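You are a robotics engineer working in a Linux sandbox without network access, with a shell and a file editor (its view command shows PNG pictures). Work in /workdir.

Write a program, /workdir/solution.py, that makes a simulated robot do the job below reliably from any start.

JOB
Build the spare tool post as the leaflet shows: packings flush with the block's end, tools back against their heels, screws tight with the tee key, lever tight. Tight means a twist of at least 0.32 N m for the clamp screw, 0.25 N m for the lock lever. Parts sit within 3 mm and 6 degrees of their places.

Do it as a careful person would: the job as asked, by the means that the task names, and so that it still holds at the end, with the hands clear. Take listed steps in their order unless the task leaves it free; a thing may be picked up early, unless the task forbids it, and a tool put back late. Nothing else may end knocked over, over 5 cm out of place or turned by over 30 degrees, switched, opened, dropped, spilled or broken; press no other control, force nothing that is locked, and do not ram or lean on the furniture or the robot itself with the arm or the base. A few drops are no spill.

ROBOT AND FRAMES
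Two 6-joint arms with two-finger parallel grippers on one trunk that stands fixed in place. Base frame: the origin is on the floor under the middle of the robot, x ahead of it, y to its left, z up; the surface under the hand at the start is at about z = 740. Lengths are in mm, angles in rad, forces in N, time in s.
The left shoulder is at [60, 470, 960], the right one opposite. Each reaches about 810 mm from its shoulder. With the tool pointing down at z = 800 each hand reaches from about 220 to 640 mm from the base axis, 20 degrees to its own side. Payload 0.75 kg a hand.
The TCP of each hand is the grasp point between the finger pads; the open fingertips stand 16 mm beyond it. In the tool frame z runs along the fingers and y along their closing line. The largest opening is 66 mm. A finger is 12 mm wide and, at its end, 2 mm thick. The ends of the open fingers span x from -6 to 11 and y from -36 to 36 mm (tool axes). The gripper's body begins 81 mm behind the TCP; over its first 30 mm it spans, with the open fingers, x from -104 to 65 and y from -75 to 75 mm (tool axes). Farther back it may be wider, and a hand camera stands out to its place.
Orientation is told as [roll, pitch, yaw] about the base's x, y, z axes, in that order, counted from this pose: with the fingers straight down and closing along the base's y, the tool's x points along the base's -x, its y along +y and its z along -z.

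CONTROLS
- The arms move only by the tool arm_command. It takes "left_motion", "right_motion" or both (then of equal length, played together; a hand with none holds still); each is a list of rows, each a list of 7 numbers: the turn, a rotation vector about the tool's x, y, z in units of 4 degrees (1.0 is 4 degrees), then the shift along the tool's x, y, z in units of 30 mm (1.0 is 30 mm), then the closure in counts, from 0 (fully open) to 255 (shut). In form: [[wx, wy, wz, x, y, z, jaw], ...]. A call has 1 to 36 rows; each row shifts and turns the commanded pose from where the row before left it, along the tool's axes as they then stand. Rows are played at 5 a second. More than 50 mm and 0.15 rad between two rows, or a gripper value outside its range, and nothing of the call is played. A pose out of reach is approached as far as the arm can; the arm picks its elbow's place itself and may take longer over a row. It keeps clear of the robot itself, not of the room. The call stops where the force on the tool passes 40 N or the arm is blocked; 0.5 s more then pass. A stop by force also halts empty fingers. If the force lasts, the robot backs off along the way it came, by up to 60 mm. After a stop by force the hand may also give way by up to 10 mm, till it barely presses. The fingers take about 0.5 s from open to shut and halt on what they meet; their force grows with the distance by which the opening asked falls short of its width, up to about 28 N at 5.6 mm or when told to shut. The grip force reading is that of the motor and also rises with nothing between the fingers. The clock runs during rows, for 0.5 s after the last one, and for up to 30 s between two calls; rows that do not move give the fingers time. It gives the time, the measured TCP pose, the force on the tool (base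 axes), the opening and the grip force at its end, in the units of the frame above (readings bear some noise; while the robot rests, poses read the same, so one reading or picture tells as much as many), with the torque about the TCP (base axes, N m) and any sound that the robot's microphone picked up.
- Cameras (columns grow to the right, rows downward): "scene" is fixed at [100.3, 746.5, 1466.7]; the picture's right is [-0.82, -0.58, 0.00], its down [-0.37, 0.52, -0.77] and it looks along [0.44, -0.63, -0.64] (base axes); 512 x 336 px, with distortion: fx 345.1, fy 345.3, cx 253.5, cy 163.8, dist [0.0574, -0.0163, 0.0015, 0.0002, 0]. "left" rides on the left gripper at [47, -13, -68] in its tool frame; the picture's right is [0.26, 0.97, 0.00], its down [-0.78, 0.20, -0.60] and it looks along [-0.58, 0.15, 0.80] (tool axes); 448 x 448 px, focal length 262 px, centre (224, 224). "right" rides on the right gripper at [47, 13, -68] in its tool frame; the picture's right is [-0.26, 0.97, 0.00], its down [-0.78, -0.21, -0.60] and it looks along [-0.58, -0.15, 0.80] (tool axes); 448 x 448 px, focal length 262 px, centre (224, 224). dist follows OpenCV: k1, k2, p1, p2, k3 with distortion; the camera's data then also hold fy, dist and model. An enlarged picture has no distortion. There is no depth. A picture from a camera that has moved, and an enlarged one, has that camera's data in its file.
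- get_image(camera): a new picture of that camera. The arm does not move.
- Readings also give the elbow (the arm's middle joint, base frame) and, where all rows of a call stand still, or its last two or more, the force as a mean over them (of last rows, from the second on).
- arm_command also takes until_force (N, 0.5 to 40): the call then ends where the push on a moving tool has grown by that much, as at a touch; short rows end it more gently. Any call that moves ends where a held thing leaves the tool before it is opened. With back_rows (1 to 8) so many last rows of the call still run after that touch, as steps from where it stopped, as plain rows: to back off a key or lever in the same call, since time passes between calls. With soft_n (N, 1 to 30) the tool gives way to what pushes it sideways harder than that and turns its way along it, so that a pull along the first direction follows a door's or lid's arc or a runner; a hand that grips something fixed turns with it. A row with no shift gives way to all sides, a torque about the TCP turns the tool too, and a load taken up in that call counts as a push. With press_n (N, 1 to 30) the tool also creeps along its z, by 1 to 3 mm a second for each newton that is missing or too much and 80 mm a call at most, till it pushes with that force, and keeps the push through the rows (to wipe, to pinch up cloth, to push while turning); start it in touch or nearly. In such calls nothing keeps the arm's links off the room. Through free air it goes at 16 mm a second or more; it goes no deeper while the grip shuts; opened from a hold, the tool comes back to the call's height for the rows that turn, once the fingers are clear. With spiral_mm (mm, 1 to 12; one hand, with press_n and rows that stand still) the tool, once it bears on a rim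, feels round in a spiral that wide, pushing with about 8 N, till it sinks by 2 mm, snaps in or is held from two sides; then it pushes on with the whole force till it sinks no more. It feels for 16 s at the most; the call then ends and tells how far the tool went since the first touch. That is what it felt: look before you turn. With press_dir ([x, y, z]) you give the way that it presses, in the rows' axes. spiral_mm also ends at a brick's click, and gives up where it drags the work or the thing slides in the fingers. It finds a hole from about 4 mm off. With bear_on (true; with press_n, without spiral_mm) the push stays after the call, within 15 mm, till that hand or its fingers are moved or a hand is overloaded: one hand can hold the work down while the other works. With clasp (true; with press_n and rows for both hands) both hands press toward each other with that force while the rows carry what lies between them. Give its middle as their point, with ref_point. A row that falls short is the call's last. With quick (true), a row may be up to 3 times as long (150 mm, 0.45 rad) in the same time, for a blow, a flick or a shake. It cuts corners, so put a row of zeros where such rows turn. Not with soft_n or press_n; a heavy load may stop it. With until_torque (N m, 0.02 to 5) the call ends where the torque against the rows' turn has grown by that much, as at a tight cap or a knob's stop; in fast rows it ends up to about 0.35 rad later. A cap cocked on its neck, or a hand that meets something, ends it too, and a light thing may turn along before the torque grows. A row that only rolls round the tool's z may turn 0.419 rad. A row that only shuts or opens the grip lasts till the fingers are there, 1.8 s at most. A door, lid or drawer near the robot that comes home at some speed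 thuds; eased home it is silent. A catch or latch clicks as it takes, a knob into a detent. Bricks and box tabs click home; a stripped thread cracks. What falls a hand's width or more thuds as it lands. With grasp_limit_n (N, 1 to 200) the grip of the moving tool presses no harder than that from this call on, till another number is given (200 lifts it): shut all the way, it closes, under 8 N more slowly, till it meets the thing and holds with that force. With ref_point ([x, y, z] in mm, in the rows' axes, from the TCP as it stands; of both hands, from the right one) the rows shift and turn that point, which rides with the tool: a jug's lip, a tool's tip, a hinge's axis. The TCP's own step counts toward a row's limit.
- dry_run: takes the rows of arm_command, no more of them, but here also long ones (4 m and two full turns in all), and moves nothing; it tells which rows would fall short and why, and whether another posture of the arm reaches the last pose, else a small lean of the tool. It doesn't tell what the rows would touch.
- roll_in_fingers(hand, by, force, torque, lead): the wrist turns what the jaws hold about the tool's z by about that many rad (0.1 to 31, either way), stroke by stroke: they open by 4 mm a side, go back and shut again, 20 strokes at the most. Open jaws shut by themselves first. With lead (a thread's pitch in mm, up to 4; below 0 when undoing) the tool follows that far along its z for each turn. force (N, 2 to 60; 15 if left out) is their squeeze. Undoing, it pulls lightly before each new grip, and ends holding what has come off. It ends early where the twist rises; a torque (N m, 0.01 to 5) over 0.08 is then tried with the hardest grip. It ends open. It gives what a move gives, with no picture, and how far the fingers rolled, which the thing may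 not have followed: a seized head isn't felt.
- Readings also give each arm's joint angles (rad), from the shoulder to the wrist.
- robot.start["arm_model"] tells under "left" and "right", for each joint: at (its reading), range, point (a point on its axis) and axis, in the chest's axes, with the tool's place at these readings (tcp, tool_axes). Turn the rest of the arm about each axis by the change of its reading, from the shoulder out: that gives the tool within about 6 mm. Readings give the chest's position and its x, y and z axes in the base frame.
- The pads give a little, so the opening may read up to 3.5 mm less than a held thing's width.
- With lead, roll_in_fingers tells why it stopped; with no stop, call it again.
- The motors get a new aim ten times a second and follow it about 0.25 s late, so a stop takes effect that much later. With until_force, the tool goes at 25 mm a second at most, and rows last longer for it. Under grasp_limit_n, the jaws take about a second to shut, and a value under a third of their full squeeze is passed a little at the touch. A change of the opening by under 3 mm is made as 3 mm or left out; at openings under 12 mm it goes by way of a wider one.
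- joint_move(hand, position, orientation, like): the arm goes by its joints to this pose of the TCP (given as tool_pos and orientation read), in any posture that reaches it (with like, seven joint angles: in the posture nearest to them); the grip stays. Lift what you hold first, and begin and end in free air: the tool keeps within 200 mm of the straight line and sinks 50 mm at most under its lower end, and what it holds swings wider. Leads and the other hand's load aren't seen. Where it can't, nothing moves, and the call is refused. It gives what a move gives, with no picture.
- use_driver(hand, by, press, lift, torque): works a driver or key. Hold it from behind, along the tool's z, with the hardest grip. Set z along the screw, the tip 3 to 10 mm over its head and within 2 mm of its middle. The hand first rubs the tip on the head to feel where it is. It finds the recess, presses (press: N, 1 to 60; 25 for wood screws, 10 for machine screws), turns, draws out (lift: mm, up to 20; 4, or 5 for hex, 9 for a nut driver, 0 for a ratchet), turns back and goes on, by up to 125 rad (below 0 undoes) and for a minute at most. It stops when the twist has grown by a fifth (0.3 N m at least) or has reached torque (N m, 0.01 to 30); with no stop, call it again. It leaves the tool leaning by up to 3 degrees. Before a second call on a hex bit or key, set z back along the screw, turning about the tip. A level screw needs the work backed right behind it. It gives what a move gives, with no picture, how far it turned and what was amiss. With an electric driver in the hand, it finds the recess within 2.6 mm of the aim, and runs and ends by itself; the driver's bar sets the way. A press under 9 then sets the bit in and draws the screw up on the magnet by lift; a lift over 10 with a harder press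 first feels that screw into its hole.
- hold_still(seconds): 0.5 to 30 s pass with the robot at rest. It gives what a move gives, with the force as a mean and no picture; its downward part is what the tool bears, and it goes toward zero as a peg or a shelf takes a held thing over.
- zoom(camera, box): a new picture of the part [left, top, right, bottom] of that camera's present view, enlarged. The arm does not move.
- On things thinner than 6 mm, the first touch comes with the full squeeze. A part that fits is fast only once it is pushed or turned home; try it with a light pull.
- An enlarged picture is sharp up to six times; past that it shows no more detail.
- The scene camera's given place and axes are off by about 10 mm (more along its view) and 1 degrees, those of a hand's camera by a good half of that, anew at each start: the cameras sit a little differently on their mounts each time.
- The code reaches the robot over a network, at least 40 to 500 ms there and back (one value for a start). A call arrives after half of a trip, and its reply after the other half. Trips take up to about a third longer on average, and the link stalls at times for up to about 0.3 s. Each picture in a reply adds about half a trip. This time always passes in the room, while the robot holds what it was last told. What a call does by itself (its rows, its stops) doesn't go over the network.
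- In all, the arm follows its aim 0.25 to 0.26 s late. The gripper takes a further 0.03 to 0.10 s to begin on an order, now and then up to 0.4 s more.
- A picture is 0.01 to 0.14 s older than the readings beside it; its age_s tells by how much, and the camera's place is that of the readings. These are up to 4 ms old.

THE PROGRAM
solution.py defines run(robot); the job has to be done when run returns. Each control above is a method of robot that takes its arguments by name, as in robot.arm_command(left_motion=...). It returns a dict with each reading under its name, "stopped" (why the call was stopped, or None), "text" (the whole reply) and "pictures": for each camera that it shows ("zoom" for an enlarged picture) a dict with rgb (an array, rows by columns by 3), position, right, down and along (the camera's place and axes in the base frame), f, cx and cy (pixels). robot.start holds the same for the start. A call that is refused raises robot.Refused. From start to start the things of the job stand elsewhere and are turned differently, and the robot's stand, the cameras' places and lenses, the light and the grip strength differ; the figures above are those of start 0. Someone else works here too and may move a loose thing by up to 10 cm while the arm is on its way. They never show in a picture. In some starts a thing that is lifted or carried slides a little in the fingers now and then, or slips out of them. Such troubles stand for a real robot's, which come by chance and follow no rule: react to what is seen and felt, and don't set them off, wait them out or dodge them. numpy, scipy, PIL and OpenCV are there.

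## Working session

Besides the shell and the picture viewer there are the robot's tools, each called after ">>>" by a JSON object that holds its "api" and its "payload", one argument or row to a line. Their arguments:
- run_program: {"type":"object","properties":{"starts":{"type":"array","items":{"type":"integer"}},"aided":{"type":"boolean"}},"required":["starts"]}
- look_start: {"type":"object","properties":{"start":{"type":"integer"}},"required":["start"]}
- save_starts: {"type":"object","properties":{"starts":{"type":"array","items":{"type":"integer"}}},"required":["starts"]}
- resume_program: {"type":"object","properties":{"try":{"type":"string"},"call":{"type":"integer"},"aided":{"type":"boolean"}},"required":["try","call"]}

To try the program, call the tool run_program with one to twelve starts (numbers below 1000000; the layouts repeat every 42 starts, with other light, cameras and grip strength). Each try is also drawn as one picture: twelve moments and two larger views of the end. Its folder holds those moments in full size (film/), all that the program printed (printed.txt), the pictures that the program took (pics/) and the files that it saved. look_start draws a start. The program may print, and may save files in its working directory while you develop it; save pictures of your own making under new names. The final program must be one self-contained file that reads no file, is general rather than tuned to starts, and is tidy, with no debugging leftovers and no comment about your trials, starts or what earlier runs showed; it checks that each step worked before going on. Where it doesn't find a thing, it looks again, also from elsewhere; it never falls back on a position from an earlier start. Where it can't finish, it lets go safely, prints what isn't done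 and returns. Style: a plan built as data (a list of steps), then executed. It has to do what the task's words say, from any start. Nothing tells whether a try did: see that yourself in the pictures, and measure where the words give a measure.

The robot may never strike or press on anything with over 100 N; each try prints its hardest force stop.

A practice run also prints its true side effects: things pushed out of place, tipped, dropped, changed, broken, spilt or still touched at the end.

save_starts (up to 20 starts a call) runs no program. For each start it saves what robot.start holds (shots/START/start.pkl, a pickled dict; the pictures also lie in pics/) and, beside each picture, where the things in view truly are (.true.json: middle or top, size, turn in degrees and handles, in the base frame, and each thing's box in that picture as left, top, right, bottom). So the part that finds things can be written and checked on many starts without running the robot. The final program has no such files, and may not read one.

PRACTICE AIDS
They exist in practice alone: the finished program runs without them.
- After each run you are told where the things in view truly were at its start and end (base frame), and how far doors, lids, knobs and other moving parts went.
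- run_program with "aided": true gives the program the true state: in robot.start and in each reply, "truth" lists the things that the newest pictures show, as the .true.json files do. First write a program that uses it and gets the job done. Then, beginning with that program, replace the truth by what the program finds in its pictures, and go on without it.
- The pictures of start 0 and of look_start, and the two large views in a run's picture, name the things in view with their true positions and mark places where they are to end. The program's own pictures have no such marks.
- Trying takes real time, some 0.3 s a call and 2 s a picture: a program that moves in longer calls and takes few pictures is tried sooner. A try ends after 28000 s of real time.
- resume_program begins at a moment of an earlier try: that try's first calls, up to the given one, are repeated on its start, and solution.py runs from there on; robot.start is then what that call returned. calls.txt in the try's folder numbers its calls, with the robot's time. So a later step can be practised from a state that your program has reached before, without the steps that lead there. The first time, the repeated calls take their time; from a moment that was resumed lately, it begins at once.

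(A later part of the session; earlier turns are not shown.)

```bash
cd /workdir; sed -n 200,420p src/8_handle.py; cat src/dev.py exp/full.py
```

```text
        fit = refine(base.shape, base.pose, prior, [cell.aimed(view, base)], (8, 5, 3, 2, 1.3, 1), view.target)
        if fit.score > 0.3 and fit.points > 15:
            view.camera = base.pose @ inv(fit.pose) @ view.camera


def remeasure(cell, views, thing, guesses=()):
    """Fits a mounted thing anew, from its last pose and from the guesses; tells whether it was seen clearly."""
    views = [cell.aimed(view, thing) for view in views]
    fits = [refine(thing.shape, T, belief((0.7, 0.7, 3), (2, 2, 1.5)), views, (10, 7, 5, 3, 2, 1.3, 1),
                   apply(T, thing.shape.middle)) for T in (thing.pose, *guesses)]
    fit = max(fits, key=lambda f: f.score)
    if fit.score > 0.4:
        cell.move(thing, fit.pose)
    return fit.score > 0.4


def gauge(cell, arm, thing, base, guesses=()):
    """Measures a thing against its base with both cameras, and returns their views."""
    held = thing is arm.held
    skin = thing.shape.skin[0]
    points = apply(arm.pose @ thing.in_hand if held else thing.pose, skin[length(skin) < 70])
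    watch(cell, arm, points[::len(points) // 24])
    points = np.concatenate([points, apply(cell.slide.pose, 36 * circle(8)), *[apply(T, thing.shape.corners) for T in guesses]])
    views = [cell.view(a, points, 1.1) for a in cell.arms]
    for view in views:
        view.target = points.mean(0)
    anchor(cell, views, cell.slide)
    if base is not cell.slide and remeasure(cell, views, base):
        anchor(cell, views, base)
    if held:
        find_in_hand(arm, [cell.aimed(view, thing) for view in views])
    elif not remeasure(cell, views, thing, guesses):
        raise Missing(f'the {thing.kind} is not seen in its place')
    return views


def examine(cell, thing, base, guesses=()):
    """Brings both cameras to a thing on the post and measures it.  If it is gone, it no longer counts as fitted."""
    arm = cell.nearest_arm(thing.middle + 5 * (thing.middle - cell.slide.pose[:3, 3]) * Y)
    for swing in (0, 0.5, -0.5):
        if cell.look_from_above(arm, thing.middle, 200, swing, 30):
            with contextlib.suppress(Missing):
                return gauge(cell, arm, thing, base, guesses)
    cell.unfit(thing)
    raise Missing(f'the {thing.kind} is not on the post')


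def bring(arm, T, tip=(0, 0, 0), **tolerances):
    """Moves the held thing to a pose through free air, taking most care of its point tip."""
    goal = T @ inv(arm.held.in_hand)
    if arm.leeway(goal) < -0.08:
        raise Trouble(f'the {arm.held.kind} sits too askew in the fingers')
    if length(gap(goal, arm.pose) * [50, 50, 50, 1, 1, 1]) > 5:
        arm.glide(goal, step=8)
    arm.settle(goal, apply(arm.held.in_hand, tip), **tolerances)


def shift(cell, thing, motion, riders=()):
    """Takes hold of a thing on the post and moves it a little, with whatever rides on it."""
    stance = Stance(cell, thing, thing.pose, [motion], turns(1), riders=riders)
    a, g = stance.best(np.where(stance.widths < 10 * len(riders), np.inf, 0))
    arm = cell.arms[a]
    close_on(cell, arm, thing, thing.pose, g)
    arm.glide(motion @ arm.pose, step=2, free=False)
    let_go(arm)
    return arm


def feel_in(arm, T):
    """Presses the held thing toward a pose, in growing circles; tells whether it has sunk there."""
    for offsets in ([0 * X], *[radius * circle(12) for radius in (1.3, 2.6, 4, 5.5)]):
        arm.glide(*[at(*offset) @ T @ inv(arm.held.in_hand) for offset in offsets], step=3, free=False)
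        say('   entry', gap(T, arm.pose @ arm.held.in_hand)[3:], FT(arm)[0])
        if (arm.pose @ arm.held.in_hand)[2, 3] < T[2, 3] + 7:
            return True
    return False


def line_up(cell, arm, base, aim, slack):
    """Brings the held thing to the pose aim(), by what the cameras show."""
    for _ in range(4):
        gauge(cell, arm, arm.held, base)
        off = gap(aim(), arm.held.pose)
        bring(arm, aim(), height=0.8)
        say('   lined', arm.held.kind, off[:3] / DEG, off[3:], 'left', gap(aim(), arm.pose @ arm.held.in_hand)[3:])
        if (abs(off) < np.multiply(slack, [DEG] * 3 + [1] * 3)).all():
            return


def thread_on(cell, thing, base, seat, hovers):
    """Lowers a part over the stud onto its seat, lining it up at each of the hovering heights."""
    arm, seat = fetch(cell, thing, lambda t: [Stance(cell, t, seat, [at(z=h) for h in (hovers[-1] / 2, *hovers)])])
    thing, seat[:2, 3] = arm.held, base.pose[:2, 3]
    cell.travel(arm, at(z=hovers[0] + 6) @ seat @ inv(thing.in_hand))
    for hover, below in zip(hovers, [*hovers[1:], 0]):
        for _ in range(3):
            line_up(cell, arm, cell.slide, lambda: at(z=hover) @ seat, (3, 3, 3, 3, 3, 20))
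            if feel_in(arm, at(z=hover - 15) @ seat):
                break
        else:
            raise Trouble(f'the {thing.kind} does not go on')
        arm.glide(at(z=below + 2 * (below > 0)) @ seat @ inv(thing.in_hand), step=6, free=False)
    gauge(cell, arm, thing, cell.slide)
    say('   seated', G(thing.pose, seat), FT(arm)[0])
    if thing.pose[2, 3] > seat[2, 3] + 4:
        wiggle = [at(z=-4) @ seat @ rz(turn * DEG) @ inv(thing.in_hand) for turn in (0, 5, -5, 10, -10, 0)]
        arm.glide(*wiggle, step=3, turn=0.04, free=False)
    let_go(arm)
    gauge(cell, arm, thing, cell.slide, [seat])
    say('   released', G(thing.pose, seat), tr(thing.kind, thing.middle))
    return thing


def easiest(cell, thing, ways, opening, margin=2.0):
    """Of several ways, each a list of tool poses, the one that an arm takes most easily; and that arm."""
    points = cell.obstacles(thing)
    costs = [(float(strain(arm, way)), a, k) for a, arm in enumerate(cell.arms) for k, way in enumerate(ways)]
    for cost, a, k in sorted(costs):
        if cost < np.inf and all(room(gripper_shape(opening), T, points) > margin for T in ways[k]):
            return cell.arms[a], k
    raise Unreachable(f'no hand can get at the {thing.kind}')


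def place_in_slot(cell, kind, slot):
    """Where a packing belongs, or a tool against the heel of its packing: x is toward the tool's tip, y outward."""
    place = cell.block.pose @ PACKING_PLACES[slot]
    if kind == 'packing':
        return place
    return place @ at(apply(inv(place), cell.fitted['packing', slot].pose[:3, 3])[0]) @ ON_PACKING


def slide_in(cell, kind, slot, entry, end, lift):
    """Brings a packing or a tool into its slot from the side.  It enters, and ends, so far ahead of its place."""
    def seat(x, y, z):
        return place_in_slot(cell, kind, slot) @ at(x, y, z)

    outward = [at(y=y * (1, -1)[slot]) for y in (13, 26)]
    arm, _ = fetch(cell, locate(cell, kind), lambda t: [Stance(cell, t, seat(entry, 0, lift), outward)])
    thing = arm.held
    cell.travel(arm, seat(entry, 28, lift + 3) @ inv(thing.in_hand))
    for _ in range(3):
        line_up(cell, arm, cell.block, lambda: seat(entry, 17, lift), (3, 1.2, 2, 3, 20, 2))
        arm.glide(seat(entry, 1, lift) @ inv(thing.in_hand), step=3, free=False)
        views = gauge(cell, arm, thing, cell.block)
        if kind == 'tool' and not remeasure(cell, views, cell.fitted['packing', slot]):
            break
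        say('   inside', G(thing.pose, seat(entry, 1, lift)))
        if length(gap(seat(entry, 1, lift), thing.pose)[3:]) < 4:
            bring(arm, seat(end, 0.2, lift / 2), tries=3, free=False)
            arm.glide(seat(end, 0.2, -0.7) @ inv(thing.in_hand), step=2, free=False)
            thing.mounted, cell.fitted[kind, slot] = True, thing
            return let_go(arm)
        arm.glide(at(y=(1, -1)[slot] * 12) @ arm.pose, step=3, free=False)
    raise Trouble(f'the {kind} does not go into its slot')


def push_flush(cell, packing, short):
    """Pushes a packing on with one fingertip until the other one meets the block's end."""
    ways = [[cell.block.pose @ at(-26 - back, -15, 12.4) @ tool_axes(0, tilt * DEG) @ at(2.1, 0, -16)
             for back in (short + 12, short + 4, 3)] for tilt in range(35, 70, 5)]
    arm, k = easiest(cell, packing, ways, 14)
    cell.travel(arm, ways[k][0], 14)
    before = cell.block.pose
    gauge(cell, arm, packing, cell.block)
    _, near, end = cell.block.pose @ inv(before) @ ways[k]
    arm.glide(near, step=5)
    arm.settle(near, height=0.6)
    arm.glide(at(4) @ end, step=2.5, free=False)
    arm.glide(at(-20, 0, 15) @ end, free=False)
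    return arm


def push_to_heel(cell, tool, short):
    """Takes a tool by the last of its shank and slides it back toward its packing's heel."""
    holds = [at(32, 0, 8) @ tool_axes(np.pi, tilt * DEG) @ at(2.1, 0, -16) for tilt in range(35, 70, 5)]
    arm, k = easiest(cell, tool, [[tool.pose @ at(x) @ H for x in (12, 0, -short)] for H in holds], 18, 1.0)
    cell.travel(arm, tool.pose @ at(12) @ holds[k], 20)
    gauge(cell, arm, tool, cell.block)
    arm.glide(tool.pose @ holds[k], step=4)
    arm.settle(tool.pose @ holds[k])
    arm.grip(0, grasp_limit_n=18)
    short = apply(inv(place_in_slot(cell, 'tool', 1)), tool.pose[:3, 3])[0]
    arm.glide(at(*-short * tool.pose[:3, 0]) @ arm.pose, step=2, free=False)
    arm.grip(20)
    arm.glide(at(-20, 0, 15) @ arm.pose, free=False)
    return arm


def misplacement(cell, kind, slot):
    """How far a part lies ahead of its place in a slot, how far outward and how it is turned; and the worst of these."""
    turn, ahead, outward = gap(inv(place_in_slot(cell, kind, slot)) @ cell.fitted[kind, slot].pose, np.eye(4))[2:5]
    ahead = max(ahead, 0) if kind == 'tool' else ahead
    say('   off', kind, slot, np.array([ahead, outward, turn / DEG]), parts())
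    return ahead, outward, turn, max(abs(ahead), 0.75 * abs(outward), abs(turn) / (2.3 * DEG))


def set_right(cell, slot, slack):
    """Measures the packing and the tool in a slot, and moves them until they are in their places."""
    things = [cell.fitted[kind, slot] for kind in ('tool', 'packing') if (kind, slot) in cell.fitted]
    views = examine(cell, things[0], cell.block)
    for _ in range(5):
        if len(things) > 1 and not remeasure(cell, views, things[1]):
            examine(cell, things[1], cell.block)
        thing = next((t for t in things if misplacement(cell, t.kind, slot)[3] > slack), None)
        if thing is None:
            return
        (ahead, outward, turn, worst), place = misplacement(cell, thing.kind, slot), place_in_slot(cell, thing.kind, slot)
        try:
            if slot == 1 and ahead > slack and thing is things[0]:
                arm = (push_to_heel if thing.kind == 'tool' else push_flush)(cell, thing, ahead)
            else:
                arm = shift(cell, thing, place @ inv(place @ at(ahead, outward) @ rz(turn)), things[:things.index(thing)])
        except Unreachable:
            if worst < 2.9:
                return
            raise
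        place = place_in_slot(cell, things[0].kind, slot)
        views = gauge(cell, arm, things[0], cell.block, [place @ at(x * np.sign(ahead)) for x in np.arange(0, abs(ahead), 3)])
        slack += 0.3
    raise Trouble('the parts in the slot do not come to their places')

import pickle,time,sys,os,traceback
np.set_printoptions(precision=2,suppress=True,linewidth=200)
class Dev: pass
D=Dev();D.views=[];D.tag='';D.calls=0;D.truth={};D.moves=[];D.t0=time.time();D.clock=0
class Spy:
    Refused=None
    def __init__(s,r): s.r=r;s.start=r.start;s.Refused=r.Refused
    def __getattr__(s,n):
        f=getattr(s.r,n)
        def g(**k):
            D.calls+=1;r=f(**k);D.last=r;D.clock=r.get('clock',D.clock)
            if r.get('stopped'): say('   !!',n,r['stopped'])
            if 'sound' in r.get('text','').lower() or 'heard' in r.get('text','').lower(): say('   SOUND',[l for l in r['text'].split('\n') if 'sound' in l.lower() or 'heard' in l.lower()])
            return r
        return g
_view=Arm.view
def _v(self,*a,**k):
    v=_view(self,*a,**k);v.log=dict(png=cv2.imencode('.png',v.rgb)[1],f=v.f,c=v.centre+.5,camera=v.camera.copy(),tag=D.tag,call=D.calls,side=self.side,q=self.q.copy(),pose=self.pose,opening=self.opening,truth=D.last.get('truth'),fits=[],lens=self.lens.copy());D.views.append(v.log);return v
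Arm.view=_v
_refine=refine
def kind_of(sh): return next((k for k,v in SHAPES.items() if v is sh),None)
def refine(shape,start,prior,views,*a,**k):
    f=_refine(shape,start,prior,views,*a,**k)
    for v in views:
        if hasattr(v,'log'): v.log['fits'].append((kind_of(shape),f.pose,f.score,f.points,start,v.camera.copy()))
    return f
def P(T): return f"[{T[0,3]:.1f} {T[1,3]:.1f} {T[2,3]:.1f} | "+' '.join(f'{a:.1f}' for a in Rotation.from_matrix(T[:3,:3]).as_euler('xyz',degrees=True))+']'
def G(A,B): g=gap(A,B);return f"(rot {g[:3]/DEG} mm {g[3:]})"
D.out=None
def say(*a):
    if D.out is None: D.out=open('log.txt','w')
    print(f'{D.calls:4d} {D.clock:5.0f}s',*a,file=D.out,flush=True)
def dump():
    pickle.dump(D.views,open('log.pkl','wb'));pickle.dump(D.moves,open('moves.pkl','wb'));say('real',round(time.time()-D.t0),'cpu',round(time.process_time()))
def state_of(c):
    T=c.things;ix=lambda t:None if t is None else T.index(t)
    return dict(things=[dict(t.__dict__) for t in T],arms=[{**{k:v for k,v in a.__dict__.items() if k not in('robot','reply','held','twin')},'held':ix(a.held)} for a in c.arms],extra={k:v for k,v in c.__dict__.items() if k not in('robot','arms','slide','things','sightings','watch','fitted')},fitted={k:ix(v) for k,v in c.fitted.items()})
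def keep(c,name):
    pickle.dump(dict(state_of(c),call=D.calls),open(f'state_{name}.pkl','wb'));say('== kept',name)
def restore(robot,s):
    c=Cell.__new__(Cell);c.robot=robot;c.things=[Thing(**t) for t in s['things']];c.slide=c.things[0];c.sightings=[];c.arms=[];c.__dict__.update(s['extra']);c.fitted={k:c.things[v] for k,v in s.get("fitted",{}).items()};c.__dict__.setdefault("sockets",{})
    for a in s['arms']:
        A=Arm.__new__(Arm);A.jolted=False;A.way_out=None;A.__dict__.update(a);A.robot=robot;A.rows=[];A.held=None if a['held'] is None else c.things[a['held']];c.arms.append(A)
    c.arms[0].twin,c.arms[1].twin=c.arms[::-1]
    D.calls=s['call'];return c
def run(robot):
    robot=Spy(robot)
    try: experiment(robot)
    except Exception: say(traceback.format_exc())
    dump()

_follow=Arm.follow
def _f(self,path,*a,**k):
    q0=self.q.copy();lead=self.lead.copy();band=self.band.copy()
    try: _follow(self,path,*a,**k)
    finally: D.moves.append(dict(side=self.side,tag=D.tag,call=D.calls,q0=q0,path=np.array(path),q=self.q.copy(),lead=lead,band=band,cmd=inverse(self.side,self.command),W=np.r_[self.reply[self.side+'_ft_torque'],self.reply[self.side+'_contact_force']]))
Arm.follow=_f

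def traced(name,info=None):
    f=globals()[name]
    def g(*a,**k):
        old=D.tag;D.tag=name
        try: r=f(*a,**k)
        finally: D.tag=old
        if info: say(' ',name,info(r,*a))
        return r
    globals()[name]=g
traced('take',lambda a,c,s,i,g:f"{s.thing.kind} {a.side} skew {s.skew/DEG:.0f} moved {G(s.thing.pose,s.choice(i,g))} opening {a.opening} of {a.width} tilt {180-lean(a.pose)/DEG:.0f} score {D.views[-1]['fits'][-1][2]:.2f}")
traced('set_down',lambda r,c,a,T:P(T));traced('gauge',lambda r,c,a,t,*b:[[(f[0],round(f[2],2),f[3]) for f in v['fits']] for v in D.views[-2:]])
_insp=Cell.inspect
def _i(s,t):
    old=D.tag;D.tag='inspect';p=t.pose;r=_insp(s,t);D.tag=old;say('  inspect',t.kind,r,P(t.pose),G(t.pose,p));return r
Cell.inspect=_i
def resume(robot,run,name):
    s=pickle.load(open(f'/workdir/runs/{run}/state_{name}.pkl','rb'))
    old='fitted' in s['things'][0]
    if old: s['things'][0]['mounted']=s['things'][0].pop('fitted')
    c=restore(robot,s)
    if old:
        c.things+=[Thing(k,T) for k,T in pickle.load(open(f'/workdir/tmp/found{run.split("start")[1]}.pkl','rb'))]
        c.table=c.slide.pose[:3,3]+np.array([(x,y,-53.6) for x in range(-200,300,12) for y in range(-590,550,12)])
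    for a in c.arms: a.reply=robot.start
    return c
def shots(c,arm,pt,r,tag):
    D.tag=tag
    return [c.view(a,pt+r*np.r_[np.eye(3),-np.eye(3)],1.0) for a in (arm,arm.twin)]
def tr(name,near,r=14):
    T=[t for v in D.views[-2:] for t in (v['truth'] or []) if name in t['name'] and length(np.subtract(t['centre'][:2],near[:2]))<r and t['centre'][2]>795]
    return (T[-1]['centre'],T[-1]['yaw'],T[-1]['tilt']) if T else None
def FT(a): return a.reply[a.side+'_contact_force'],a.reply[a.side+'_ft_torque']
def ktr(near=None):
    T=[t for t in D.views[-1]['truth'] or [] if 'tee key' in t['name'] or ('clamp' in t['name'] and t['centre'][2]>800 and (near is None or length(np.subtract(t['centre'][:2],near[:2]))<8)) or 'slotted' in t['name']]
    return ' '.join(f"{t['name'][-5:]}{[int(v) for v in t['centre']]}y{t['yaw']:.0f}t{t['tilt']}" for t in T)
def parts():
    T=D.views[-1]['truth'] or [];b=[t for t in T if 'tool block' in t['name']]
    if not b: return None
    b=b[0];B=at(*b['centre'])@rz((wrap((b['yaw']-90)*DEG,np.pi)));row=[]
    for n in ('packing','lathe tool'):
        for t in sorted([t for t in T if n in t['name'] and 'rest' not in t['name'] and length(np.subtract(t['centre'],b['centre']))<45],key=lambda t:-t['centre'][1]):
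            row.append(apply(inv(B),t['centre'])[:2].round(1).tolist())
    return b['yaw'],b['tilt'],row
def experiment(robot):
    execute(Cell(robot), PLAN)
```

```bash
cd /workdir; cat src/9_turn.py
```

```text
# ---------------------------------------------------------------- screws

PITCH, LEAD_IN, SCREW_TRAVEL = 1.25, 6.6, 14.5
AJAR = 20


def start_thread(cell, kind, number, base, hole, lead_in):
    """Stands a screw or the lever in the plain mouth of its thread, and gives it a first part of a turn."""
    mouth, angles = base.pose @ at(*hole - lead_in * Z), np.arange(1, 5) * 12 * DEG
    arm, T = fetch(cell, locate(cell, kind), lambda t: [Stance(cell, t, mouth, [at(z=16), *swept(mouth, angles[:2])], turns(36))])
    thing, turn = arm.held, pose(inv(base.pose) @ T)

    def over(height):
        return base.pose @ at(*hole + height * Z) @ turn

    def free(U):
        near = arm.leeway(U) > 0 and abs(arm.joints(U) - arm.q).max() < 1.5
        return near and room(gripper_shape(round(arm.width + SPARE)), U, cell.obstacles()) > 0.8

    cell.travel(arm, over(16) @ inv(thing.in_hand))
    for _ in range(6):
        gauge(cell, arm, thing, base)
        off = gap(over(3), thing.pose)
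        say('   over', off[:3] / DEG, off[3:])
        bring(arm, over(3))
        if length(off[3:5]) > 2.5 or length(off[:3]) > 3 * DEG:
            continue
        for height in (-2, -lead_in - 1):
            arm.glide(over(height) @ inv(thing.in_hand), step=2, free=False)
            arm.settle(over(height) @ inv(thing.in_hand), thing.in_hand[:3, 3], 0.8, 1.6, tries=2, free=False)
        gauge(cell, arm, thing, base)
        say('   in', G(thing.pose, over(0)))
        if apply(inv(over(0)), thing.pose[:3, 3])[2] < 1.8 - lead_in:
            way = [over(-lead_in - 2) @ rz(-angle) @ inv(thing.in_hand) for angle in (0, *angles)]
            arm.glide(way[0], *itertools.takewhile(free, way[1:]), free=False)
            thing.mounted, cell.fitted[kind, number] = True, thing
            let_go(arm, 20)
            gauge(cell, arm, thing, base)
            say('   started', G(thing.pose, over(0)), tr(kind, thing.middle, 40))
            return
        bring(arm, over(5))
    raise Trouble(f'the {kind} does not go onto its thread')


def plan_strokes(cell, screw, head, sinking):
    """The arm, the tool pose at the start of the best stroke of the wrist round a head, and that stroke's angle."""
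    rolls, points, best = np.arange(-160, 161, 10) * DEG, cell.obstacles(screw), (0, None)
    points = points[(length(points - head) < 190) & (points[:, 2] > head[2] - 22)]
    for tilt, arm, swing in itertools.product(np.arange(5, 46, 5) * DEG, cell.arms, np.arange(-60, 61, 20) * DEG):
        T, worth = at(*head) @ tool_axes(arm.azimuth(head) + swing, tilt) @ at(z=-12.5), 1 - tilt / 2
        if 0.1 * worth < best[0] or arm.leeway(T) < 0.05 or arm.joints(T)[2] < 0.85:
            continue
        rolled = T @ np.array([rz(roll) for roll in rolls])
        fine = (arm.leeway(rolled) > 0.05) & (abs(rolled[:, 2, 1]) < 0.58)
        for z in (-sinking, 0):
            fine[fine] = [room(gripper_shape(AJAR), at(z=z) @ U, points) > 2.8 for U in rolled[fine]]
        turned = np.unwrap(heading(rolled[:, :3, 1].T))
        for first, span in itertools.product(range(len(rolls)), range(2, 15)):
            gain = (turned[first] - turned[min(first + span, len(rolls) - 1)]) / (span + 12) * worth
            if gain > best[0] and first + span < len(rolls) and fine[first:first + span + 1].all():
                best = gain, (arm, rolled[first], rolls[span] - rolls[0])
    if best[1] is None:
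        raise Trouble('no hand can turn the screw')
    return best[1]


def twirl(cell, screw, head, sinking, more):
    """Turns a head with strokes of the wrist while it sinks by so much, and on for some more mm of thread."""
    arm, T, span = plan_strokes(cell, screw, head, sinking)
    say('   strokes', arm.side, round(180 - lean(T) / DEG), round(span / DEG), arm.joints(T))
    cell.travel(arm, T @ rz(span / 2) @ at(z=-40), AJAR)
    arm.glide(T @ rz(span / 2) @ at(z=-8), step=8)
    arm.settle(T @ rz(span / 2), 12.5 * Z, 0.7, 1.0)
    arm.roll(-span / 2)
    arm.send()
    for sunk in np.arange(0, sinking + more, 0.75 * span * PITCH / (2 * np.pi)):
        start = at(z=-min(sunk, sinking)) @ T
        arm.settle(start, 12.5 * Z, 0.9, 1.0, tries=2)
        for opening, angle in ((0, span), (AJAR, -span)):
            arm.set_jaw(opening)
            arm.queue(arm.command)
            arm.roll(angle)
        try:
            arm.send(grasp_limit_n=8)
        except Slip:
            arm.grip(AJAR)
            arm.glide(start)
    arm.glide(arm.pose @ at(z=-40), free=False)
    return arm


def run_down(cell, screw, hole):
    """Turns a screw with the fingers until it stands on the tool."""
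    block, last = cell.block, False
    for _ in range(10):
        left = apply(inv(block.pose), screw.pose[:3, 3])[2] - hole[2] + SCREW_TRAVEL
        say('   ran', round(left, 2), tr('screw', screw.middle), parts())
        if last and left < 0.45:
            return
        last = left < 2
        sinking = max(left, 0) if last else 0.58 * left
        head = apply(block.pose, hole + (27 - SCREW_TRAVEL + max(left, 0)) * Z)
        arm = twirl(cell, screw, head, sinking, 0.6 * last)
        gauge(cell, arm, screw, block, [screw.pose @ at(z=-sinking * k) for k in (0.5, 1)])
    raise Trouble('the screw does not run down')


# ---------------------------------------------------------------- the key

SOCKET = Shape().line(*3.53 * circle(6), 3.53 * X)
HEAD_TOP = (30 - SCREW_TRAVEL) * Z
SEARCH = np.concatenate([[0 * X], circle(6), 1.7 * circle(12)[1::2], 2 * circle(6), 2.8 * circle(18)])
SCREW_TWIST, PRIED, BACKLASH = 0.9, 2.0, 12 * DEG


def find_socket(cell, number):
    """Notes how the hexagon in a screw's head is turned in the block, by a look from above."""
    block, hole = cell.block, SCREW_HOLES[number]
    top = apply(block.pose, hole + HEAD_TOP)
    for arm in cell.arms:
        if arm.held:
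            cell.travel(arm, cell.home(arm))
    arm = cell.nearest_arm(top)
    for swing in (0, 0.6, -0.6):
        if cell.look_from_above(arm, top, 170, swing):
            view = cell.view(arm, np.concatenate([apply(block.pose, block.shape.corners), [top]]), 1.0)
            view.target = top
            anchor(cell, [view], cell.slide)
            if remeasure(cell, [view], block):
                anchor(cell, [view], block)
            view.blockers = view.hands + [(cell.slide.shape, cell.slide.pose)]
            starts = [view.slid(SOCKET, block.pose @ at(*hole + HEAD_TOP) @ rz(a * DEG), 12) for a in range(0, 60, 10)]
            fit = max((refine(SOCKET, T, belief((0.1, 0.1, 5), 0.5), [view], (5, 3, 2, 1.3, 1)) for T in starts),
                      key=lambda f: f.score)
            say('   socket', round(fit.score, 2), fit.points, P(inv(block.pose) @ fit.pose), ktr(top))
            if fit.score > 0.75 and fit.points >= 9:
                cell.sockets[number] = heading((inv(block.pose) @ fit.pose)[:3, 0])
                return
    raise Trouble('the socket of the screw is not seen')


def swing(arm, place, G):
    """The widest range of yaws through which an arm can turn the upright key with the grasp G."""
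    T = at(*place) @ np.array(turns(72) * 2) @ G
    q = inverse(arm.side, T)
    fine = (arm.leeway(T) > 0.02) & (abs(q - np.roll(q, 1, 0)).max(1) < 0.5)
    runs = np.array(list(itertools.accumulate(fine, lambda n, f: (n + 1) * f, initial=0)))
    return (runs.argmax() - np.array([runs.max(), 1])) * 5 * DEG


def take_key(cell, costs):
    """Takes the key and passes it on until it is held in a way that has a finite cost."""
    key, widths = locate(cell, 'key'), grasps('key')[1]
    start = Stance(cell, key, key.pose)
    arm = take(cell, start, *start.best(np.minimum(costs - costs.min(), np.where(widths < 10, 10, 20))))
    cell.key_yaw = heading(key.pose[:3, 0]) if cell.key_yaw is None else cell.key_yaw
    return regrip(cell, arm, costs)


def key_in_hand(cell, costs):
    holder = next((arm for arm in cell.arms if arm.held), None)
    return regrip(cell, holder, costs) if holder else take_key(cell, costs)


def turning_costs(cell):
    """Finite costs for the arms and the grasps on the key's bar that turn it farthest over all the screws."""
    (G, widths, _), heads = grasps('key'), apply(cell.slide.pose, np.add(SCREW_HOLES, HEAD_TOP + 3 * Z))
    costs = np.full((2, len(G)), np.inf)
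    for (a, arm), g in itertools.product(enumerate(cell.arms), np.flatnonzero(widths > 10)):
        span = min(np.ptp(swing(arm, head, G[g])) for head in heads)
        costs[a, g] = 20 / np.clip(span, 0.1, 2.0)
    say('   spans', 20 / costs.min(1) / DEG)
    return np.where(costs < costs.min() + 1, costs, np.inf)


def sink(arm, aim, spacing):
    """Lowers the key's tip into a hole at aim(), trying all round till it sinks."""
    for offset in spacing * SEARCH:
        T = at(*offset) @ aim()
        bring(arm, at(z=2.5) @ T, sideways=0.4)
        h = gap(arm.pose @ arm.held.in_hand, T)[3:]
        wiggle = [at(z=-7) @ T @ rz(turn * DEG) @ inv(arm.held.in_hand) for turn in (0, 6, -6, 0)]
        for way in (wiggle[:1], wiggle[1:]):
            arm.glide(*way, step=1.5, free=False)
            say('   peck', offset, h, G(arm.pose @ arm.held.in_hand, T))
            if (arm.pose @ arm.held.in_hand)[2, 3] < T[2, 3] - 2.8:
                return T
        draw_out(arm, T @ rz(-6 * DEG), 12 * DEG)
    raise Trouble('the key does not go in')


def draw_out(arm, T, easing):
    """Lifts the key out of a socket at T, turning it back so that it comes free."""
    for low, high in ((0, easing), (easing + 6 * DEG, 0), (-6 * DEG, easing)):
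        way = [at(z=z) @ T @ rz(turn) for z, turn in ((-3, low), (3, (low + high) / 2), (10, high), (10, easing / 2))]
        arm.glide(*[U @ inv(arm.held.in_hand) for U in way], step=3, turn=0.05, free=False)
        arm.check_hold()
        if (arm.pose @ arm.held.in_hand)[2, 3] > T[2, 3] + 5:
            return
        say('   stuck', G(arm.pose @ arm.held.in_hand, T))
    raise Trouble('the key sticks in the socket')


def wrench(arm, T, span):
    """Turns the key on from T in small steps; tells whether its twist has grown so that it pries the fingers."""
    slack, angle, effort = arm.opening, 0.0, 0.0
    while angle < span and effort < 1:
        angle = min(span, angle + (2 if effort > 0.45 else 6) * DEG)
        arm.glide(T @ rz(-angle) @ inv(arm.held.in_hand), free=False)
        effort = max((arm.opening - slack) / PRIED, arm.reply[arm.side + '_ft_torque'][2] / SCREW_TWIST)
        say('      wrench', round(angle / DEG), *FT(arm), arm.opening)
    return effort >= 1


def tighten(cell, number):
    """Turns a screw with the key, which is set in anew after each stroke, until the twist is there."""
    if number not in cell.sockets:
        find_socket(cell, number)
    arm = key_in_hand(cell, turning_costs(cell))
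    key, block, hole, yaw = arm.held, cell.block, SCREW_HOLES[number], cell.sockets.pop(number)

    def aim():
        gauge(cell, arm, key, block)
        say('   ', G(key.pose, block.pose @ place), ktr(key.pose[:3, 3]))
        return block.pose @ place

    for _ in range(10):
        low, high = swing(arm, apply(block.pose, hole + HEAD_TOP), inv(key.in_hand)) - heading(block.pose[:3, 0])
        high = min(high, (low + high) / 2 + 55 * DEG)
        yaw = high - (high - yaw) % (60 * DEG)
        place = at(*hole + HEAD_TOP) @ rz(yaw)
        cell.travel(arm, at(z=10) @ block.pose @ place @ inv(key.in_hand))
        T = sink(arm, aim, 1.2)
        cell.make_room(arm, [arm.joints(T @ rz(-a) @ inv(key.in_hand)) for a in np.linspace(0, yaw - low, 8)])
        tight = wrench(arm, at(z=-7) @ T, yaw - low)
        eased = T @ rz(heading((inv(T) @ arm.pose @ key.in_hand)[:3, 0]) + 8 * DEG * tight)
        draw_out(arm, eased, BACKLASH)
        if tight:
            return
        yaw = heading((inv(block.pose) @ eased)[:3, 0]) + BACKLASH
    raise Trouble('the screw does not get tight')


def stow_key(cell):
    """Stands the key in its block, turned as it was."""
    stand = locate(cell, 'key block')
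    key = next((arm.held for arm in cell.arms if arm.held), None) or locate(cell, 'key')
    away = at(*80 * unit((shoulder('right') - stand.middle) * [1, 1, 0]) + 45 * Z)

    def home():
        return at(*apply(stand.pose, 6 * Z)) @ rz(cell.key_yaw)

    arm = key_in_hand(cell, Stance(cell, key, home(), [at(z=15), at(z=40), away], turns(1)).verified())
    cell.travel(arm, away @ home() @ inv(arm.held.in_hand))
    view = cell.view(arm)
    find_in_hand(arm, [cell.aimed(view, arm.held)])
    guess = cell.aimed(view, stand).slid(stand.shape, stand.pose, 20, level=True)
    if not remeasure(cell, [view], stand, [guess]):
        raise Trouble('the block of the key is not where it was')
    say('   stand', P(stand.pose), P(guess), P(arm.held.pose), ktr())
    cell.travel(arm, at(z=36) @ home() @ inv(arm.held.in_hand))
    T = sink(arm, lambda: at(z=28) @ home(), 1.7)
    arm.glide(at(z=-28) @ T @ inv(arm.held.in_hand), step=4, free=False)
    say('   down', G(arm.pose @ arm.held.in_hand, home()))
    let_go(arm)


def square_block(cell):
    """Turns the block, which the key has swung against its pin, back to the middle of its play."""
    block = cell.block
    examine(cell, cell.fitted['tool', 0], block)
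    for tries_left in reversed(range(4)):
        before, yaw = block.pose, heading((inv(cell.slide.pose) @ block.pose)[:3, 0])
        say('   yaw', yaw / DEG, parts())
        if abs(yaw) < (2 if tries_left else 5) * DEG:
            return
        arm = shift(cell, block, *swept(block.pose, [1.2 * yaw]))
        block.pose = before
        cell.move(block, before @ rz(-yaw))
        gauge(cell, arm, block, cell.slide, [before])
    raise Trouble('the block does not stand square')


# ---------------------------------------------------------------- the lever

LEVER_PITCH, LEVER_LEAD_IN, LEVER_SEAT = 1.5, 4.0, 83.6
LEVER_PRIED, LEVER_LAG = 3.0, 16.0


def crank(cell, lever, count):
    """Pushes the handle round with the shut fingers, for so many turns or until it resists."""
    here = inv(cell.slide.pose) @ lever.pose
    first, height = heading(here[:3, 0]) + 55 * DEG, here[2, 3]

    def pin(axes, angle):
        sunk = max(LEVER_SEAT, height - LEVER_PITCH * angle / (2 * np.pi))
        return at(*apply(cell.slide.pose @ rz(first - angle), (48, 0, sunk + 34.5))) @ axes @ at(-2, 0, 2)

    azimuths = {arm: arm.azimuth(cell.slide.pose[:3, 3]) for arm in cell.arms}
    options = [(arm, tool_axes(azimuths[arm], tilt * DEG), tilt) for arm in cell.arms for tilt in range(5, 60, 5)]
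    cost, arm, axes = min(((strain(arm, [pin(axes, a) for a in np.arange(12) * 30 * DEG]) + tilt / 12, arm, axes)
                           for arm, axes, tilt in options), key=lambda option: option[0])
    if cost == np.inf:
        raise Trouble('no hand can push the lever round')
    cell.travel(arm, pin(axes, 0) @ at(z=-45), 0)
    angles = np.arange(0, 2 * np.pi * count + 55 * DEG, 20 * DEG)
    cell.make_room(arm, [arm.joints(pin(axes, a)) for a in angles[:18]])
    arm.glide(pin(axes, 0), step=8)
    quick = 1 + max(0, int(18 * (height - LEVER_SEAT - 1.0) / LEVER_PITCH))
    for way in [angles[:quick], *angles[quick:, None]]:
        arm.follow([arm.joints(pin(axes, a)) for a in way], free=False)
        lag = gap(pin(axes, way[-1]), arm.pose)[3:]
        say('      crank', round(way[-1] / DEG), lag)
        if length(lag) > 14:
            break
    arm.glide(arm.pose @ at(z=-50), free=False)
    sunk = max(LEVER_SEAT, height - LEVER_PITCH * way[-1] / (2 * np.pi))
    lever.pose = cell.slide.pose @ at(z=sunk) @ rz(first - way[-1])
    gauge(cell, arm, lever, cell.slide, [lever.pose @ turn for turn in turns(18)] + [lever.pose @ at(z=height - sunk)])
    say('   cranked', P(inv(cell.slide.pose) @ lever.pose), tr('lever', lever.middle, 60))


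def run_lever_down(cell, lever):
    for _ in range(5):
        left = apply(inv(cell.slide.pose), lever.pose[:3, 3])[2] - LEVER_SEAT
        if left < 0.7:
            return
        crank(cell, lever, (left + 0.4) / LEVER_PITCH)
    raise Trouble('the lever does not run down')


def pull_lever(cell, lever):
    """Takes the handle and pulls it round; tells whether it has resisted so that it pries the fingers or holds the arm."""
    by_handle = np.where(grasps('lever')[1] < 10, 0, np.inf)
    stances = {span: Stance(cell, lever, lever.pose, swept(lever.pose, np.linspace(0, span * DEG, 5)))
               for span in (96, 72, 48, 24)}
    span = min(stances, key=lambda span: (stances[span].costs + by_handle).min() + 400 / span)
    a, g = stances[span].best(by_handle)
    arm, angle, effort = cell.arms[a], 0, 0.0
    close_on(cell, arm, lever, lever.pose, g)
    T, slack = lever.pose, arm.opening
    cell.make_room(arm, [arm.joints(motion @ arm.pose) for motion in stances[span].way])
    while angle < span and effort < 1:
        angle += 4 if effort > 0.3 else 8
        goal = T @ rz(-angle * DEG) @ inv(lever.in_hand)
        arm.glide(goal, free=False)
        effort = max((arm.opening - slack) / LEVER_PRIED, length(gap(goal, arm.pose)[3:5]) / LEVER_LAG)
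        say('      pull', angle, round(effort, 2), G(goal, arm.pose), *FT(arm), arm.opening)
    let_go(arm)
    lever.pose = T @ rz(-angle * DEG)
    gauge(cell, arm, lever, cell.slide, [lever.pose @ rz(back * DEG) for back in range(10, angle + 10, 10)])
    say('   pulled', P(inv(cell.slide.pose) @ lever.pose), tr('lever', lever.middle, 60))
    return effort >= 1
```

```bash
cd /workdir; cat src/9_zplan.py; ls; ls tmp exp; cat tmp/g.py
```

```text
# ---------------------------------------------------------------- the steps of the job

def calibrate(cell):
    cell.sightings.clear()
    for arm in cell.arms:
        cell.find_fingers(arm)
        cell.travel(arm, cell.home(arm))
    for arm in cell.arms:
        cell.calibrate(arm)


def bring_within_reach(cell):
    """Moves the parts that the finished post would shield from both hands."""
    block = cell.slide.pose @ at(z=8)
    post = [Thing('block', block), Thing('collar', block @ at(z=42))]
    post += [Thing(kind, block @ place @ on) for place in PACKING_PLACES
             for kind, on in (('packing', at()), ('tool', ON_PACKING))]
    for thing in cell.standing():
        if thing.kind in PINCHES and thing.kind != 'key' and length(thing.middle - cell.slide.middle) < 260:
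            everything, cell.things = cell.things, [t for t in cell.things if t.kind not in PINCHES] + post
            stances = (Stance(cell, thing, thing.pose, skew=skew * DEG) for skew in (0, 28, -28, 56, -56))
            shielded = not any(stance.is_possible() for stance in stances)
            cell.things = everything
            if shielded and cell.inspect(thing):
                move_aside(cell, thing)


def put_on_stud(cell, kind, base, height, hovers):
    seat, thing = cell.slide.pose @ at(z=height), locate(cell, kind)
    for _ in range(3):
        thing.pose = thing.pose @ max(SYMMETRIES[kind], key=lambda turn: np.trace((thing.pose @ turn)[:3, :3]))
        if length(gap(thing.pose, seat) * [0, 0, 25, 1, 1, 1]) < 4:
            thing.mounted = True
            return
        thing = thread_on(cell, thing, cell.all(base)[0], seat, hovers)
    raise Trouble(f'the {kind} is not on its seat')


def put_in_slot(cell, kind, slot):
    if kind == 'tool' and ('tool', slot) not in cell.fitted:
        put_in_slot(cell, 'packing', slot)
    if (kind, slot) not in cell.fitted:
        slide_in(cell, kind, slot, *ENTRIES[kind, slot])
    set_right(cell, slot, 1.1)


def put_in_screw(cell, number):
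    if ('screw', number) in cell.fitted:
        examine(cell, cell.fitted['screw', number], cell.block)
    else:
        start_thread(cell, 'screw', number, cell.block, SCREW_HOLES[number], LEAD_IN)
    run_down(cell, cell.fitted['screw', number], SCREW_HOLES[number])


def put_on_lever(cell):
    if ('lever', 0) in cell.fitted:
        lever = cell.fitted['lever', 0]
        examine(cell, lever, cell.slide, [lever.pose @ turn for turn in turns(18)])
    else:
        start_thread(cell, 'lever', 0, cell.slide, STUD_TOP * Z, LEVER_LEAD_IN)
    run_lever_down(cell, cell.fitted['lever', 0])


def tighten_lever(cell):
    put_on_lever(cell)
    if not any(pull_lever(cell, cell.fitted['lever', 0]) for _ in range(12)):
        raise Trouble('the lever does not get tight')


def clear_hands(cell):
    for arm in cell.arms:
        cell.travel(arm, cell.home(arm))


ENTRIES = {('packing', 0): (0, 0, 4), ('packing', 1): (20, 20, 4), ('tool', 0): (2.8, -0.4, 2.3), ('tool', 1): (8, 8, 2.3)}
PLAN = [
    ('calibrate the arms on the slide', calibrate),
    ('find the parts', Cell.survey),
    ('bring the parts within reach', bring_within_reach),
    ('put the sleeve on', put_on_stud, 'sleeve', 'slide', 0, [STUD_TOP + 3]),
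    ('put the ring on', put_on_stud, 'ring', 'sleeve', 0, [STUD_TOP + 4, 51]),
    ('put the block on', put_on_stud, 'block', 'sleeve', 8, [96, 44]),
    *[(f'put {kind} {slot + 1} in', put_in_slot, kind, slot) for kind, slot in ENTRIES],
    *[(f'run screw {number + 1} down', put_in_screw, number) for number in range(4)],
    *[(f'check slot {slot + 1}', set_right, slot, 1.9) for slot in (0, 1)],
    *[(f'look at the socket of screw {number + 1}', find_socket, number) for number in range(4)],
    *[(f'tighten screw {number + 1}', tighten, number) for number in range(4)],
    ('put the key back', stow_key),
    ('square the block', square_block),
    ('put the collar on', put_on_stud, 'collar', 'slide', 50.3, [STUD_TOP - 47]),
    ('put the washer on', put_on_stud, 'washer', 'slide', 78.6, [STUD_TOP - 75]),
    ('run the lever down', put_on_lever),
    ('tighten the lever', tighten_lever),
    ('take the hands away', clear_hands),
]
ATTEMPTS = 4


def back_out(cell, arm):
    """Frees a hand, and what it holds, from whatever they are close to."""
    arm.rows, points = [], cell.obstacles()
    if not arm.held:
        arm.grip(arm.opening + 6 * (arm.jaw > 250 and arm.opening > 2))
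    load = room(arm.held.shape, arm.pose @ arm.held.in_hand, points) if arm.held else np.inf
    if min(load, room(gripper_shape(round(arm.opening)), arm.pose, points)) < 8:
        way_out = at(z=LOOK) @ arm.pose if arm.way_out is None else arm.way_out
        arm.glide(way_out if arm.held else arm.pose @ at(z=-LOOK), step=6, free=False)


def lay_down(cell, arm):
    """Lays the held thing on the table: as it is meant to rest if the grasp allows that, else as it is held."""
    thing, points = arm.held, cell.obstacles()
    as_held = resting(thing.kind, pose(arm.pose @ thing.in_hand))
    for places in ([T @ turn for T in resting_poses(cell, thing) for turn in SYMMETRIES.get(thing.kind, turns(1))],
                   [at(*spot) @ turn @ as_held for spot in free_spots(cell, thing) for turn in turns(12)]):
        tools = np.array(places) @ inv(thing.in_hand)
        costs = strain(arm, [tools, at(z=30) @ tools])
        for T in tools[costs.argsort()[:min(100, (costs < np.inf).sum())]]:
            if room(gripper_shape(round(arm.width + SPARE)), T, points) > 0.5:
                cell.travel(arm, at(z=30) @ T)
                arm.glide(T, step=6, free=False)
                return let_go(arm)
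    raise Trouble(f'there is no place to lay the {thing.kind} down')


def recover(cell, keep_key):
    """Brings both arms back to where any step can begin."""
    for arm in cell.arms:
        if arm.held and arm.held.mounted or arm.held and arm.held is arm.twin.held:
            let_go(arm)
        back_out(cell, arm)
    for arm in cell.arms:
        if arm.held and arm.held.kind != 'key':
            lay_down(cell, arm)
        elif arm.held and not keep_key:
            stow_key(cell)
    for arm in cell.arms:
        if not arm.held:
            cell.travel(arm, cell.home(arm))


def attempt(action, *arguments):
    """Tells whether an action went through; prints the reason if not."""
    try:
        action(*arguments)
        return True
    except Exception as trouble:
        print(f'{trouble}')
        say('   TROUBLE', traceback.format_exc())
        return False


def release(cell):
    for arm in cell.arms:
        if arm.held:
            arm.rows = []
            let_go(arm)


def execute(cell, plan):
    for number, (name, action, *arguments) in enumerate(plan):
        say('#####', name)
        for tries_left in reversed(range(ATTEMPTS)):
            if attempt(action, cell, *arguments):
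                break
            if not any(attempt(recover, cell, tries_left > 0) for _ in range(3)):
                attempt(release, cell)
                attempt(recover, cell, False)
        else:
            print('Not done:', '; '.join(step[0] for step in plan[number:]))
            return
        keep(cell, PLAN.index(plan[number]))
    print('The tool post is built.')


def run(robot):
    execute(Cell(robot), PLAN)
L
R
build.sh
exp
pics
runs
shots
solution.py
src
start0
tmp
exp:
base.py
cfg.py
e1.py
e2.py
e3.py
e4.py
e5.py
full.py
r.py
vis.py
x1.py
x10.py
x11.py
x12.py
x13.py
x14.py
x15.py
x16.py
x17.py
x18.py
x19.py
x2.py
x20.py
x21.py
x3.py
x4.py
x5.py
x6.py
x7.py
x8.py
x9.py

tmp:
ba1.py
body.py
cal.py
col.pkl
col.py
d1.py
det.py
det2.py
e1.py
e2.py
e3.py
e4.py
ed.py
f_arm.py
f_fing.py
f_fing2.py
f_fr.py
f_link.py
f_parts.py
f_slide.py
found0.pkl
found1.pkl
found10.pkl
found11.pkl
found2.pkl
found3.pkl
found4.pkl
found5.pkl
found6.pkl
found7.pkl
found8.pkl
found9.pkl
g.py
geo.py
h.py
ins.py
ins2.py
keep.pkl
key.py
kin.py
lv.py
lv2.py
m.png
m1.png
m2.png
mont.py
mv.py
o1
o1.txt
o2
o2.txt
pl.py
pl2.py
pl3.py
q.py
r2.py
r3.py
r4.py
reach.py
s.py
short.py
sl.py
slide.pkl
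sock.py
src_058
src_bak1
st.py
t.py
th.py
tip.py
tt.py
undef.py
v1.py
v2.py
v3.py
v4.py
import sys,glob;sys.path.insert(0,'/workdir/tmp')
exec(''.join(open(f).read() for f in sorted(glob.glob('/workdir/src/[0-9]_*.py'))))
import pickle
from mont import mont
np.set_printoptions(precision=2,suppress=True,linewidth=200)
def P(T): return f"[{T[0,3]:.1f} {T[1,3]:.1f} {T[2,3]:.1f} | "+' '.join(f'{a:.1f}' for a in Rotation.from_matrix(T[:3,:3]).as_euler('xyz',degrees=True))+']'
def load(run): return pickle.load(open(glob.glob(f'/workdir/runs/{run}/log.pkl')[0],'rb'))
def mk(l,cam=None):
    v=View(dict(rgb=cv2.imdecode(l['png'],1),f=l['f'],cx=l['c'][0],cy=l['c'][1]),l['camera'] if cam is None else cam,[(finger_shape(round(l['opening'])),l['pose'])]);v.log=l;return v
def draw(view,items,scale=1.5,gamma=.7,flip=True):
    im=cv2.resize((255*(view.rgb/255)**gamma).astype(np.uint8),None,fx=scale,fy=scale,interpolation=cv2.INTER_CUBIC)
    for k,(sh,T) in enumerate(items):
        for u in view.outline(sh,T,5)[1]: cv2.circle(im,tuple(np.round(((u+.5)*scale-.5)*8).astype(int)),7,[(0,255,255),(255,255,0),(255,0,255),(0,255,0)][k%4],-1,cv2.LINE_AA,3)
    return np.ascontiguousarray(im[::-1,::-1]) if flip else im
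_d=open('/workdir/src/dev.py').read()
exec('def restore'+_d.split('def restore')[1].split('def run')[0].replace("D.calls=s['call'];",""))
def state(run,name): return restore(None,pickle.load(open(glob.glob(f'/workdir/runs/{run}*/state_{name}.pkl')[0],'rb')))
```

```bash
cd /workdir; ls runs | tail -15; ls runs/061*start53* | head -50; free -m; cat tmp/ins2.py; cat L; cat R; cat tmp/s.py; cat tmp/tt.py tmp/mv.py tmp/ed.py
```

```text
058_start7
059_start0
060_start10
061_start42
061_start43
061_start44
061_start45
061_start47
061_start49
061_start50
061_start53
061_start54
061_start56
061_start58
061_start61
calls.txt
film
film.png
log.pkl
log.txt
moves.pkl
pics
printed.txt
solution.py
state_0.pkl
state_1.pkl
state_10.pkl
state_11.pkl
state_12.pkl
state_13.pkl
state_14.pkl
state_15.pkl
state_16.pkl
state_17.pkl
state_18.pkl
state_19.pkl
state_2.pkl
state_20.pkl
state_21.pkl
state_22.pkl
state_23.pkl
state_24.pkl
state_25.pkl
state_26.pkl
state_27.pkl
state_28.pkl
state_29.pkl
state_3.pkl
state_30.pkl
state_4.pkl
state_5.pkl
state_6.pkl
state_7.pkl
state_8.pkl
state_9.pkl
               total        used        free      shared  buff/cache   available
Mem:            3984         357        3278          13         579        3627
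Swap:              0           0           0
# ins2.py runs... : replay all inspects
exec(open('/workdir/tmp/g.py').read())
import re,os,time
ims=[];lab=[];KIND=os.environ.get('K');NAMES={'block':'slotted','key':'tee key','tool':'lathe tool','packing':'heeled','screw':'clamp screw','key block':'key block','lever':'lock lever'}
for run in sys.argv[1:]:
    L=load(run)
    for line in open(f'/workdir/runs/{run}/log.txt'):
        m=re.match(r'\s*(\d+)\s+\d+s\s+inspect (.*) (True|False) \[(.*?)\|(.*?)\]',line)
        if not m or KIND and m[2]!=KIND: continue
        n,kind=int(m[1]),m[2];last=pose(Rotation.from_euler('xyz',[float(v) for v in m[5].split()],degrees=True).as_matrix(),[float(v) for v in m[4].split()])
        ls=[l for l in L if n-6<=l['call']<=n and l['tag']=='inspect'][-2:]
        if not ls: continue
        views=[mk(l) for l in ls];sh=SHAPES[kind];reach=sh.radius+14;c=apply(last,sh.middle)[:2];ch=Chart(views,c-reach-10,c+reach+10);t0=time.time()
        T=ch.confirm(kind,last);dt=time.time()-t0
        tr=[(t['centre'],t['yaw'],t['tilt']) for t in ls[-1]['truth'] or [] if NAMES.get(kind,kind) in t['name'] and length(np.subtract(t['centre'][:2],c))<30]
        looks=fit_lying(kind,last if T is None else T,views)[1]
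        print(run[4:],n,kind,m[3],P(last),'->',None if T is None else P(T),f'{looks:.2f} {dt:.1f}s',tr[:1])
        if T is not None: ims.append(draw(views[-1],[(sh,T)],.7));lab.append(f'{run[4:]} {n}')
mont(ims,min(6,len(ims)),'tmp/m.png',lab)
#!/bin/bash
# L runprefix [from_call [to_call]]
d=$(ls -d /workdir/runs/* | tail -1); [ -n "$1" ] && d=$(ls -d /workdir/runs/$1 /workdir/runs/$1_* 2>/dev/null | tail -1); echo $d
python - "$d/log.txt" "${2:-0}" "${3:-999999}" <<'PY'
import sys,re,os
a,b=int(sys.argv[2]),int(sys.argv[3]);n=0;tb=[]
for l in open(sys.argv[1]):
    l=re.sub(r'np.float64\(([-0-9.e]*)\)',r'\1',l.rstrip());m=re.match(r'\s*(\d+)\s+\d+s',l)
    if m: n=int(m[1])
    if not a<=n<=b: continue
    if not m:
        f=re.search(r'line \d+, in (\S+)',l)
        if f and f[1] not in('g','_f','attempt'): tb.append(f[1])
        if re.match(r'\S*(Trouble|Stop|Slip|Error|Refused)\S*:',l): print('   TB',','.join(tb),l.replace('<run_path>.','')[:110]);tb=[]
        continue
    if ' gauge [[' in l and not os.environ.get('A') or '== kept' in l or 'TROUBLE Traceback' in l: continue
    l=re.sub(r'\s+',' ',l).replace('[ ','[').replace(' ]',']').replace('; the commanded pose is now the measured one','').replace(' (the readings are from after the stop)','')
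    print(l[:int(os.environ.get('W',170))])
PY
#!/bin/bash
# R run state 'first step'
cd /workdir; echo "RUN,STATE,FROM='$1','$2','$3'" > exp/cfg.py; ./build.sh exp/cfg.py exp/r.py; python tmp/undef.py solution.py; python -c "
import pickle;print('call',pickle.load(open('/workdir/runs/$1/state_$2.pkl','rb'))['call'])"
# usage: s.py run tag|calls... : montage of views with their last fits per kind
exec(open('/workdir/tmp/g.py').read())
import os
run=sys.argv[1];L=load(run if 'start' in run else run+'*');sel=[]
for a in sys.argv[2:]:
    if a.isdigit(): sel+=[l for l in L if l['call']==int(a)]
    elif '-' in a and a[0].isdigit(): x,y=map(int,a.split('-'));sel+=[l for l in L if x<=l['call']<=y]
    else: sel+=[l for l in L if l['tag']==a]
ims=[];sc=float(os.environ.get('S',1))
for l in sel:
    last={}
    for f in l['fits']: last[f[0]]=f
    v=mk(l);items=[(SHAPES[k],v.camera@inv(f[5])@f[1]) for k,f in last.items() if k]
    ims.append(draw(v,[] if os.environ.get('N') else items,sc,float(os.environ.get('GM',.7))))
mont(ims,min(len(ims),int(os.environ.get('C',3))),'tmp/m.png',[f"{l['call']} {l['side']} {l['tag']}" for l in sel])
# usage: tt.py run word [a b] : truth history of things whose name has the word (prints on change)
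exec(open('/workdir/tmp/g.py').read())
run=sys.argv[1];L=load(run if 'start' in run else run+'*');a,b=(int(x) for x in sys.argv[3:5]) if len(sys.argv)>3 else (0,1e9)
last={}
for l in L:
    if a<=l['call']<=b:
        for t in l['truth'] or []:
            if sys.argv[2] in t['name']:
                s=(t['name'],[round(x,1) for x in t['centre']],t['yaw'],t['tilt'])
                if s not in last.get(t['name'],[]): print(l['call'],*s);last[t['name']]=(last.get(t['name'],[])+[s])[-4:]
exec(open('/workdir/tmp/g.py').read())
M=pickle.load(open(glob.glob(f'/workdir/runs/{sys.argv[1]}/moves.pkl' if 'start' in sys.argv[1] else f'/workdir/runs/{sys.argv[1]}*/moves.pkl')[0],'rb'))
a,b=map(int,sys.argv[2:4]);I=lambda v:' '.join(f'{x*1000:.0f}' for x in v);F=lambda v,n=1:' '.join(f'{x:.{n}f}' for x in v)
for m in M:
    if a<=m['call']<=b:
        s=m['side'];g=gap(forward(s,m['path'][-1]),forward(s,m['q']))
        print(m['call'],s[0],m['tag'],len(m['path']),'q',F(m['q'],2),'| short',I(m['path'][-1]-m['q']),'| mm',F(g[3:]),'| lead',I(m['lead']),'| F',F(m['W'][3:],0),'T',F(m['W'][:3]))
def sub(f,a,b,n=1):
    f='/workdir/src/'+f;s=open(f).read(); assert s.count(a)>=1,(f,a); open(f,'w').write(s.replace(a,b) if n==0 else s.replace(a,b,n))
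def cut(f,a,b,new):
    f='/workdir/src/'+f;s=open(f).read(); i=s.index(a); j=s.index(b,i) if b else len(s); open(f,'w').write(s[:i]+new+s[j:])
```

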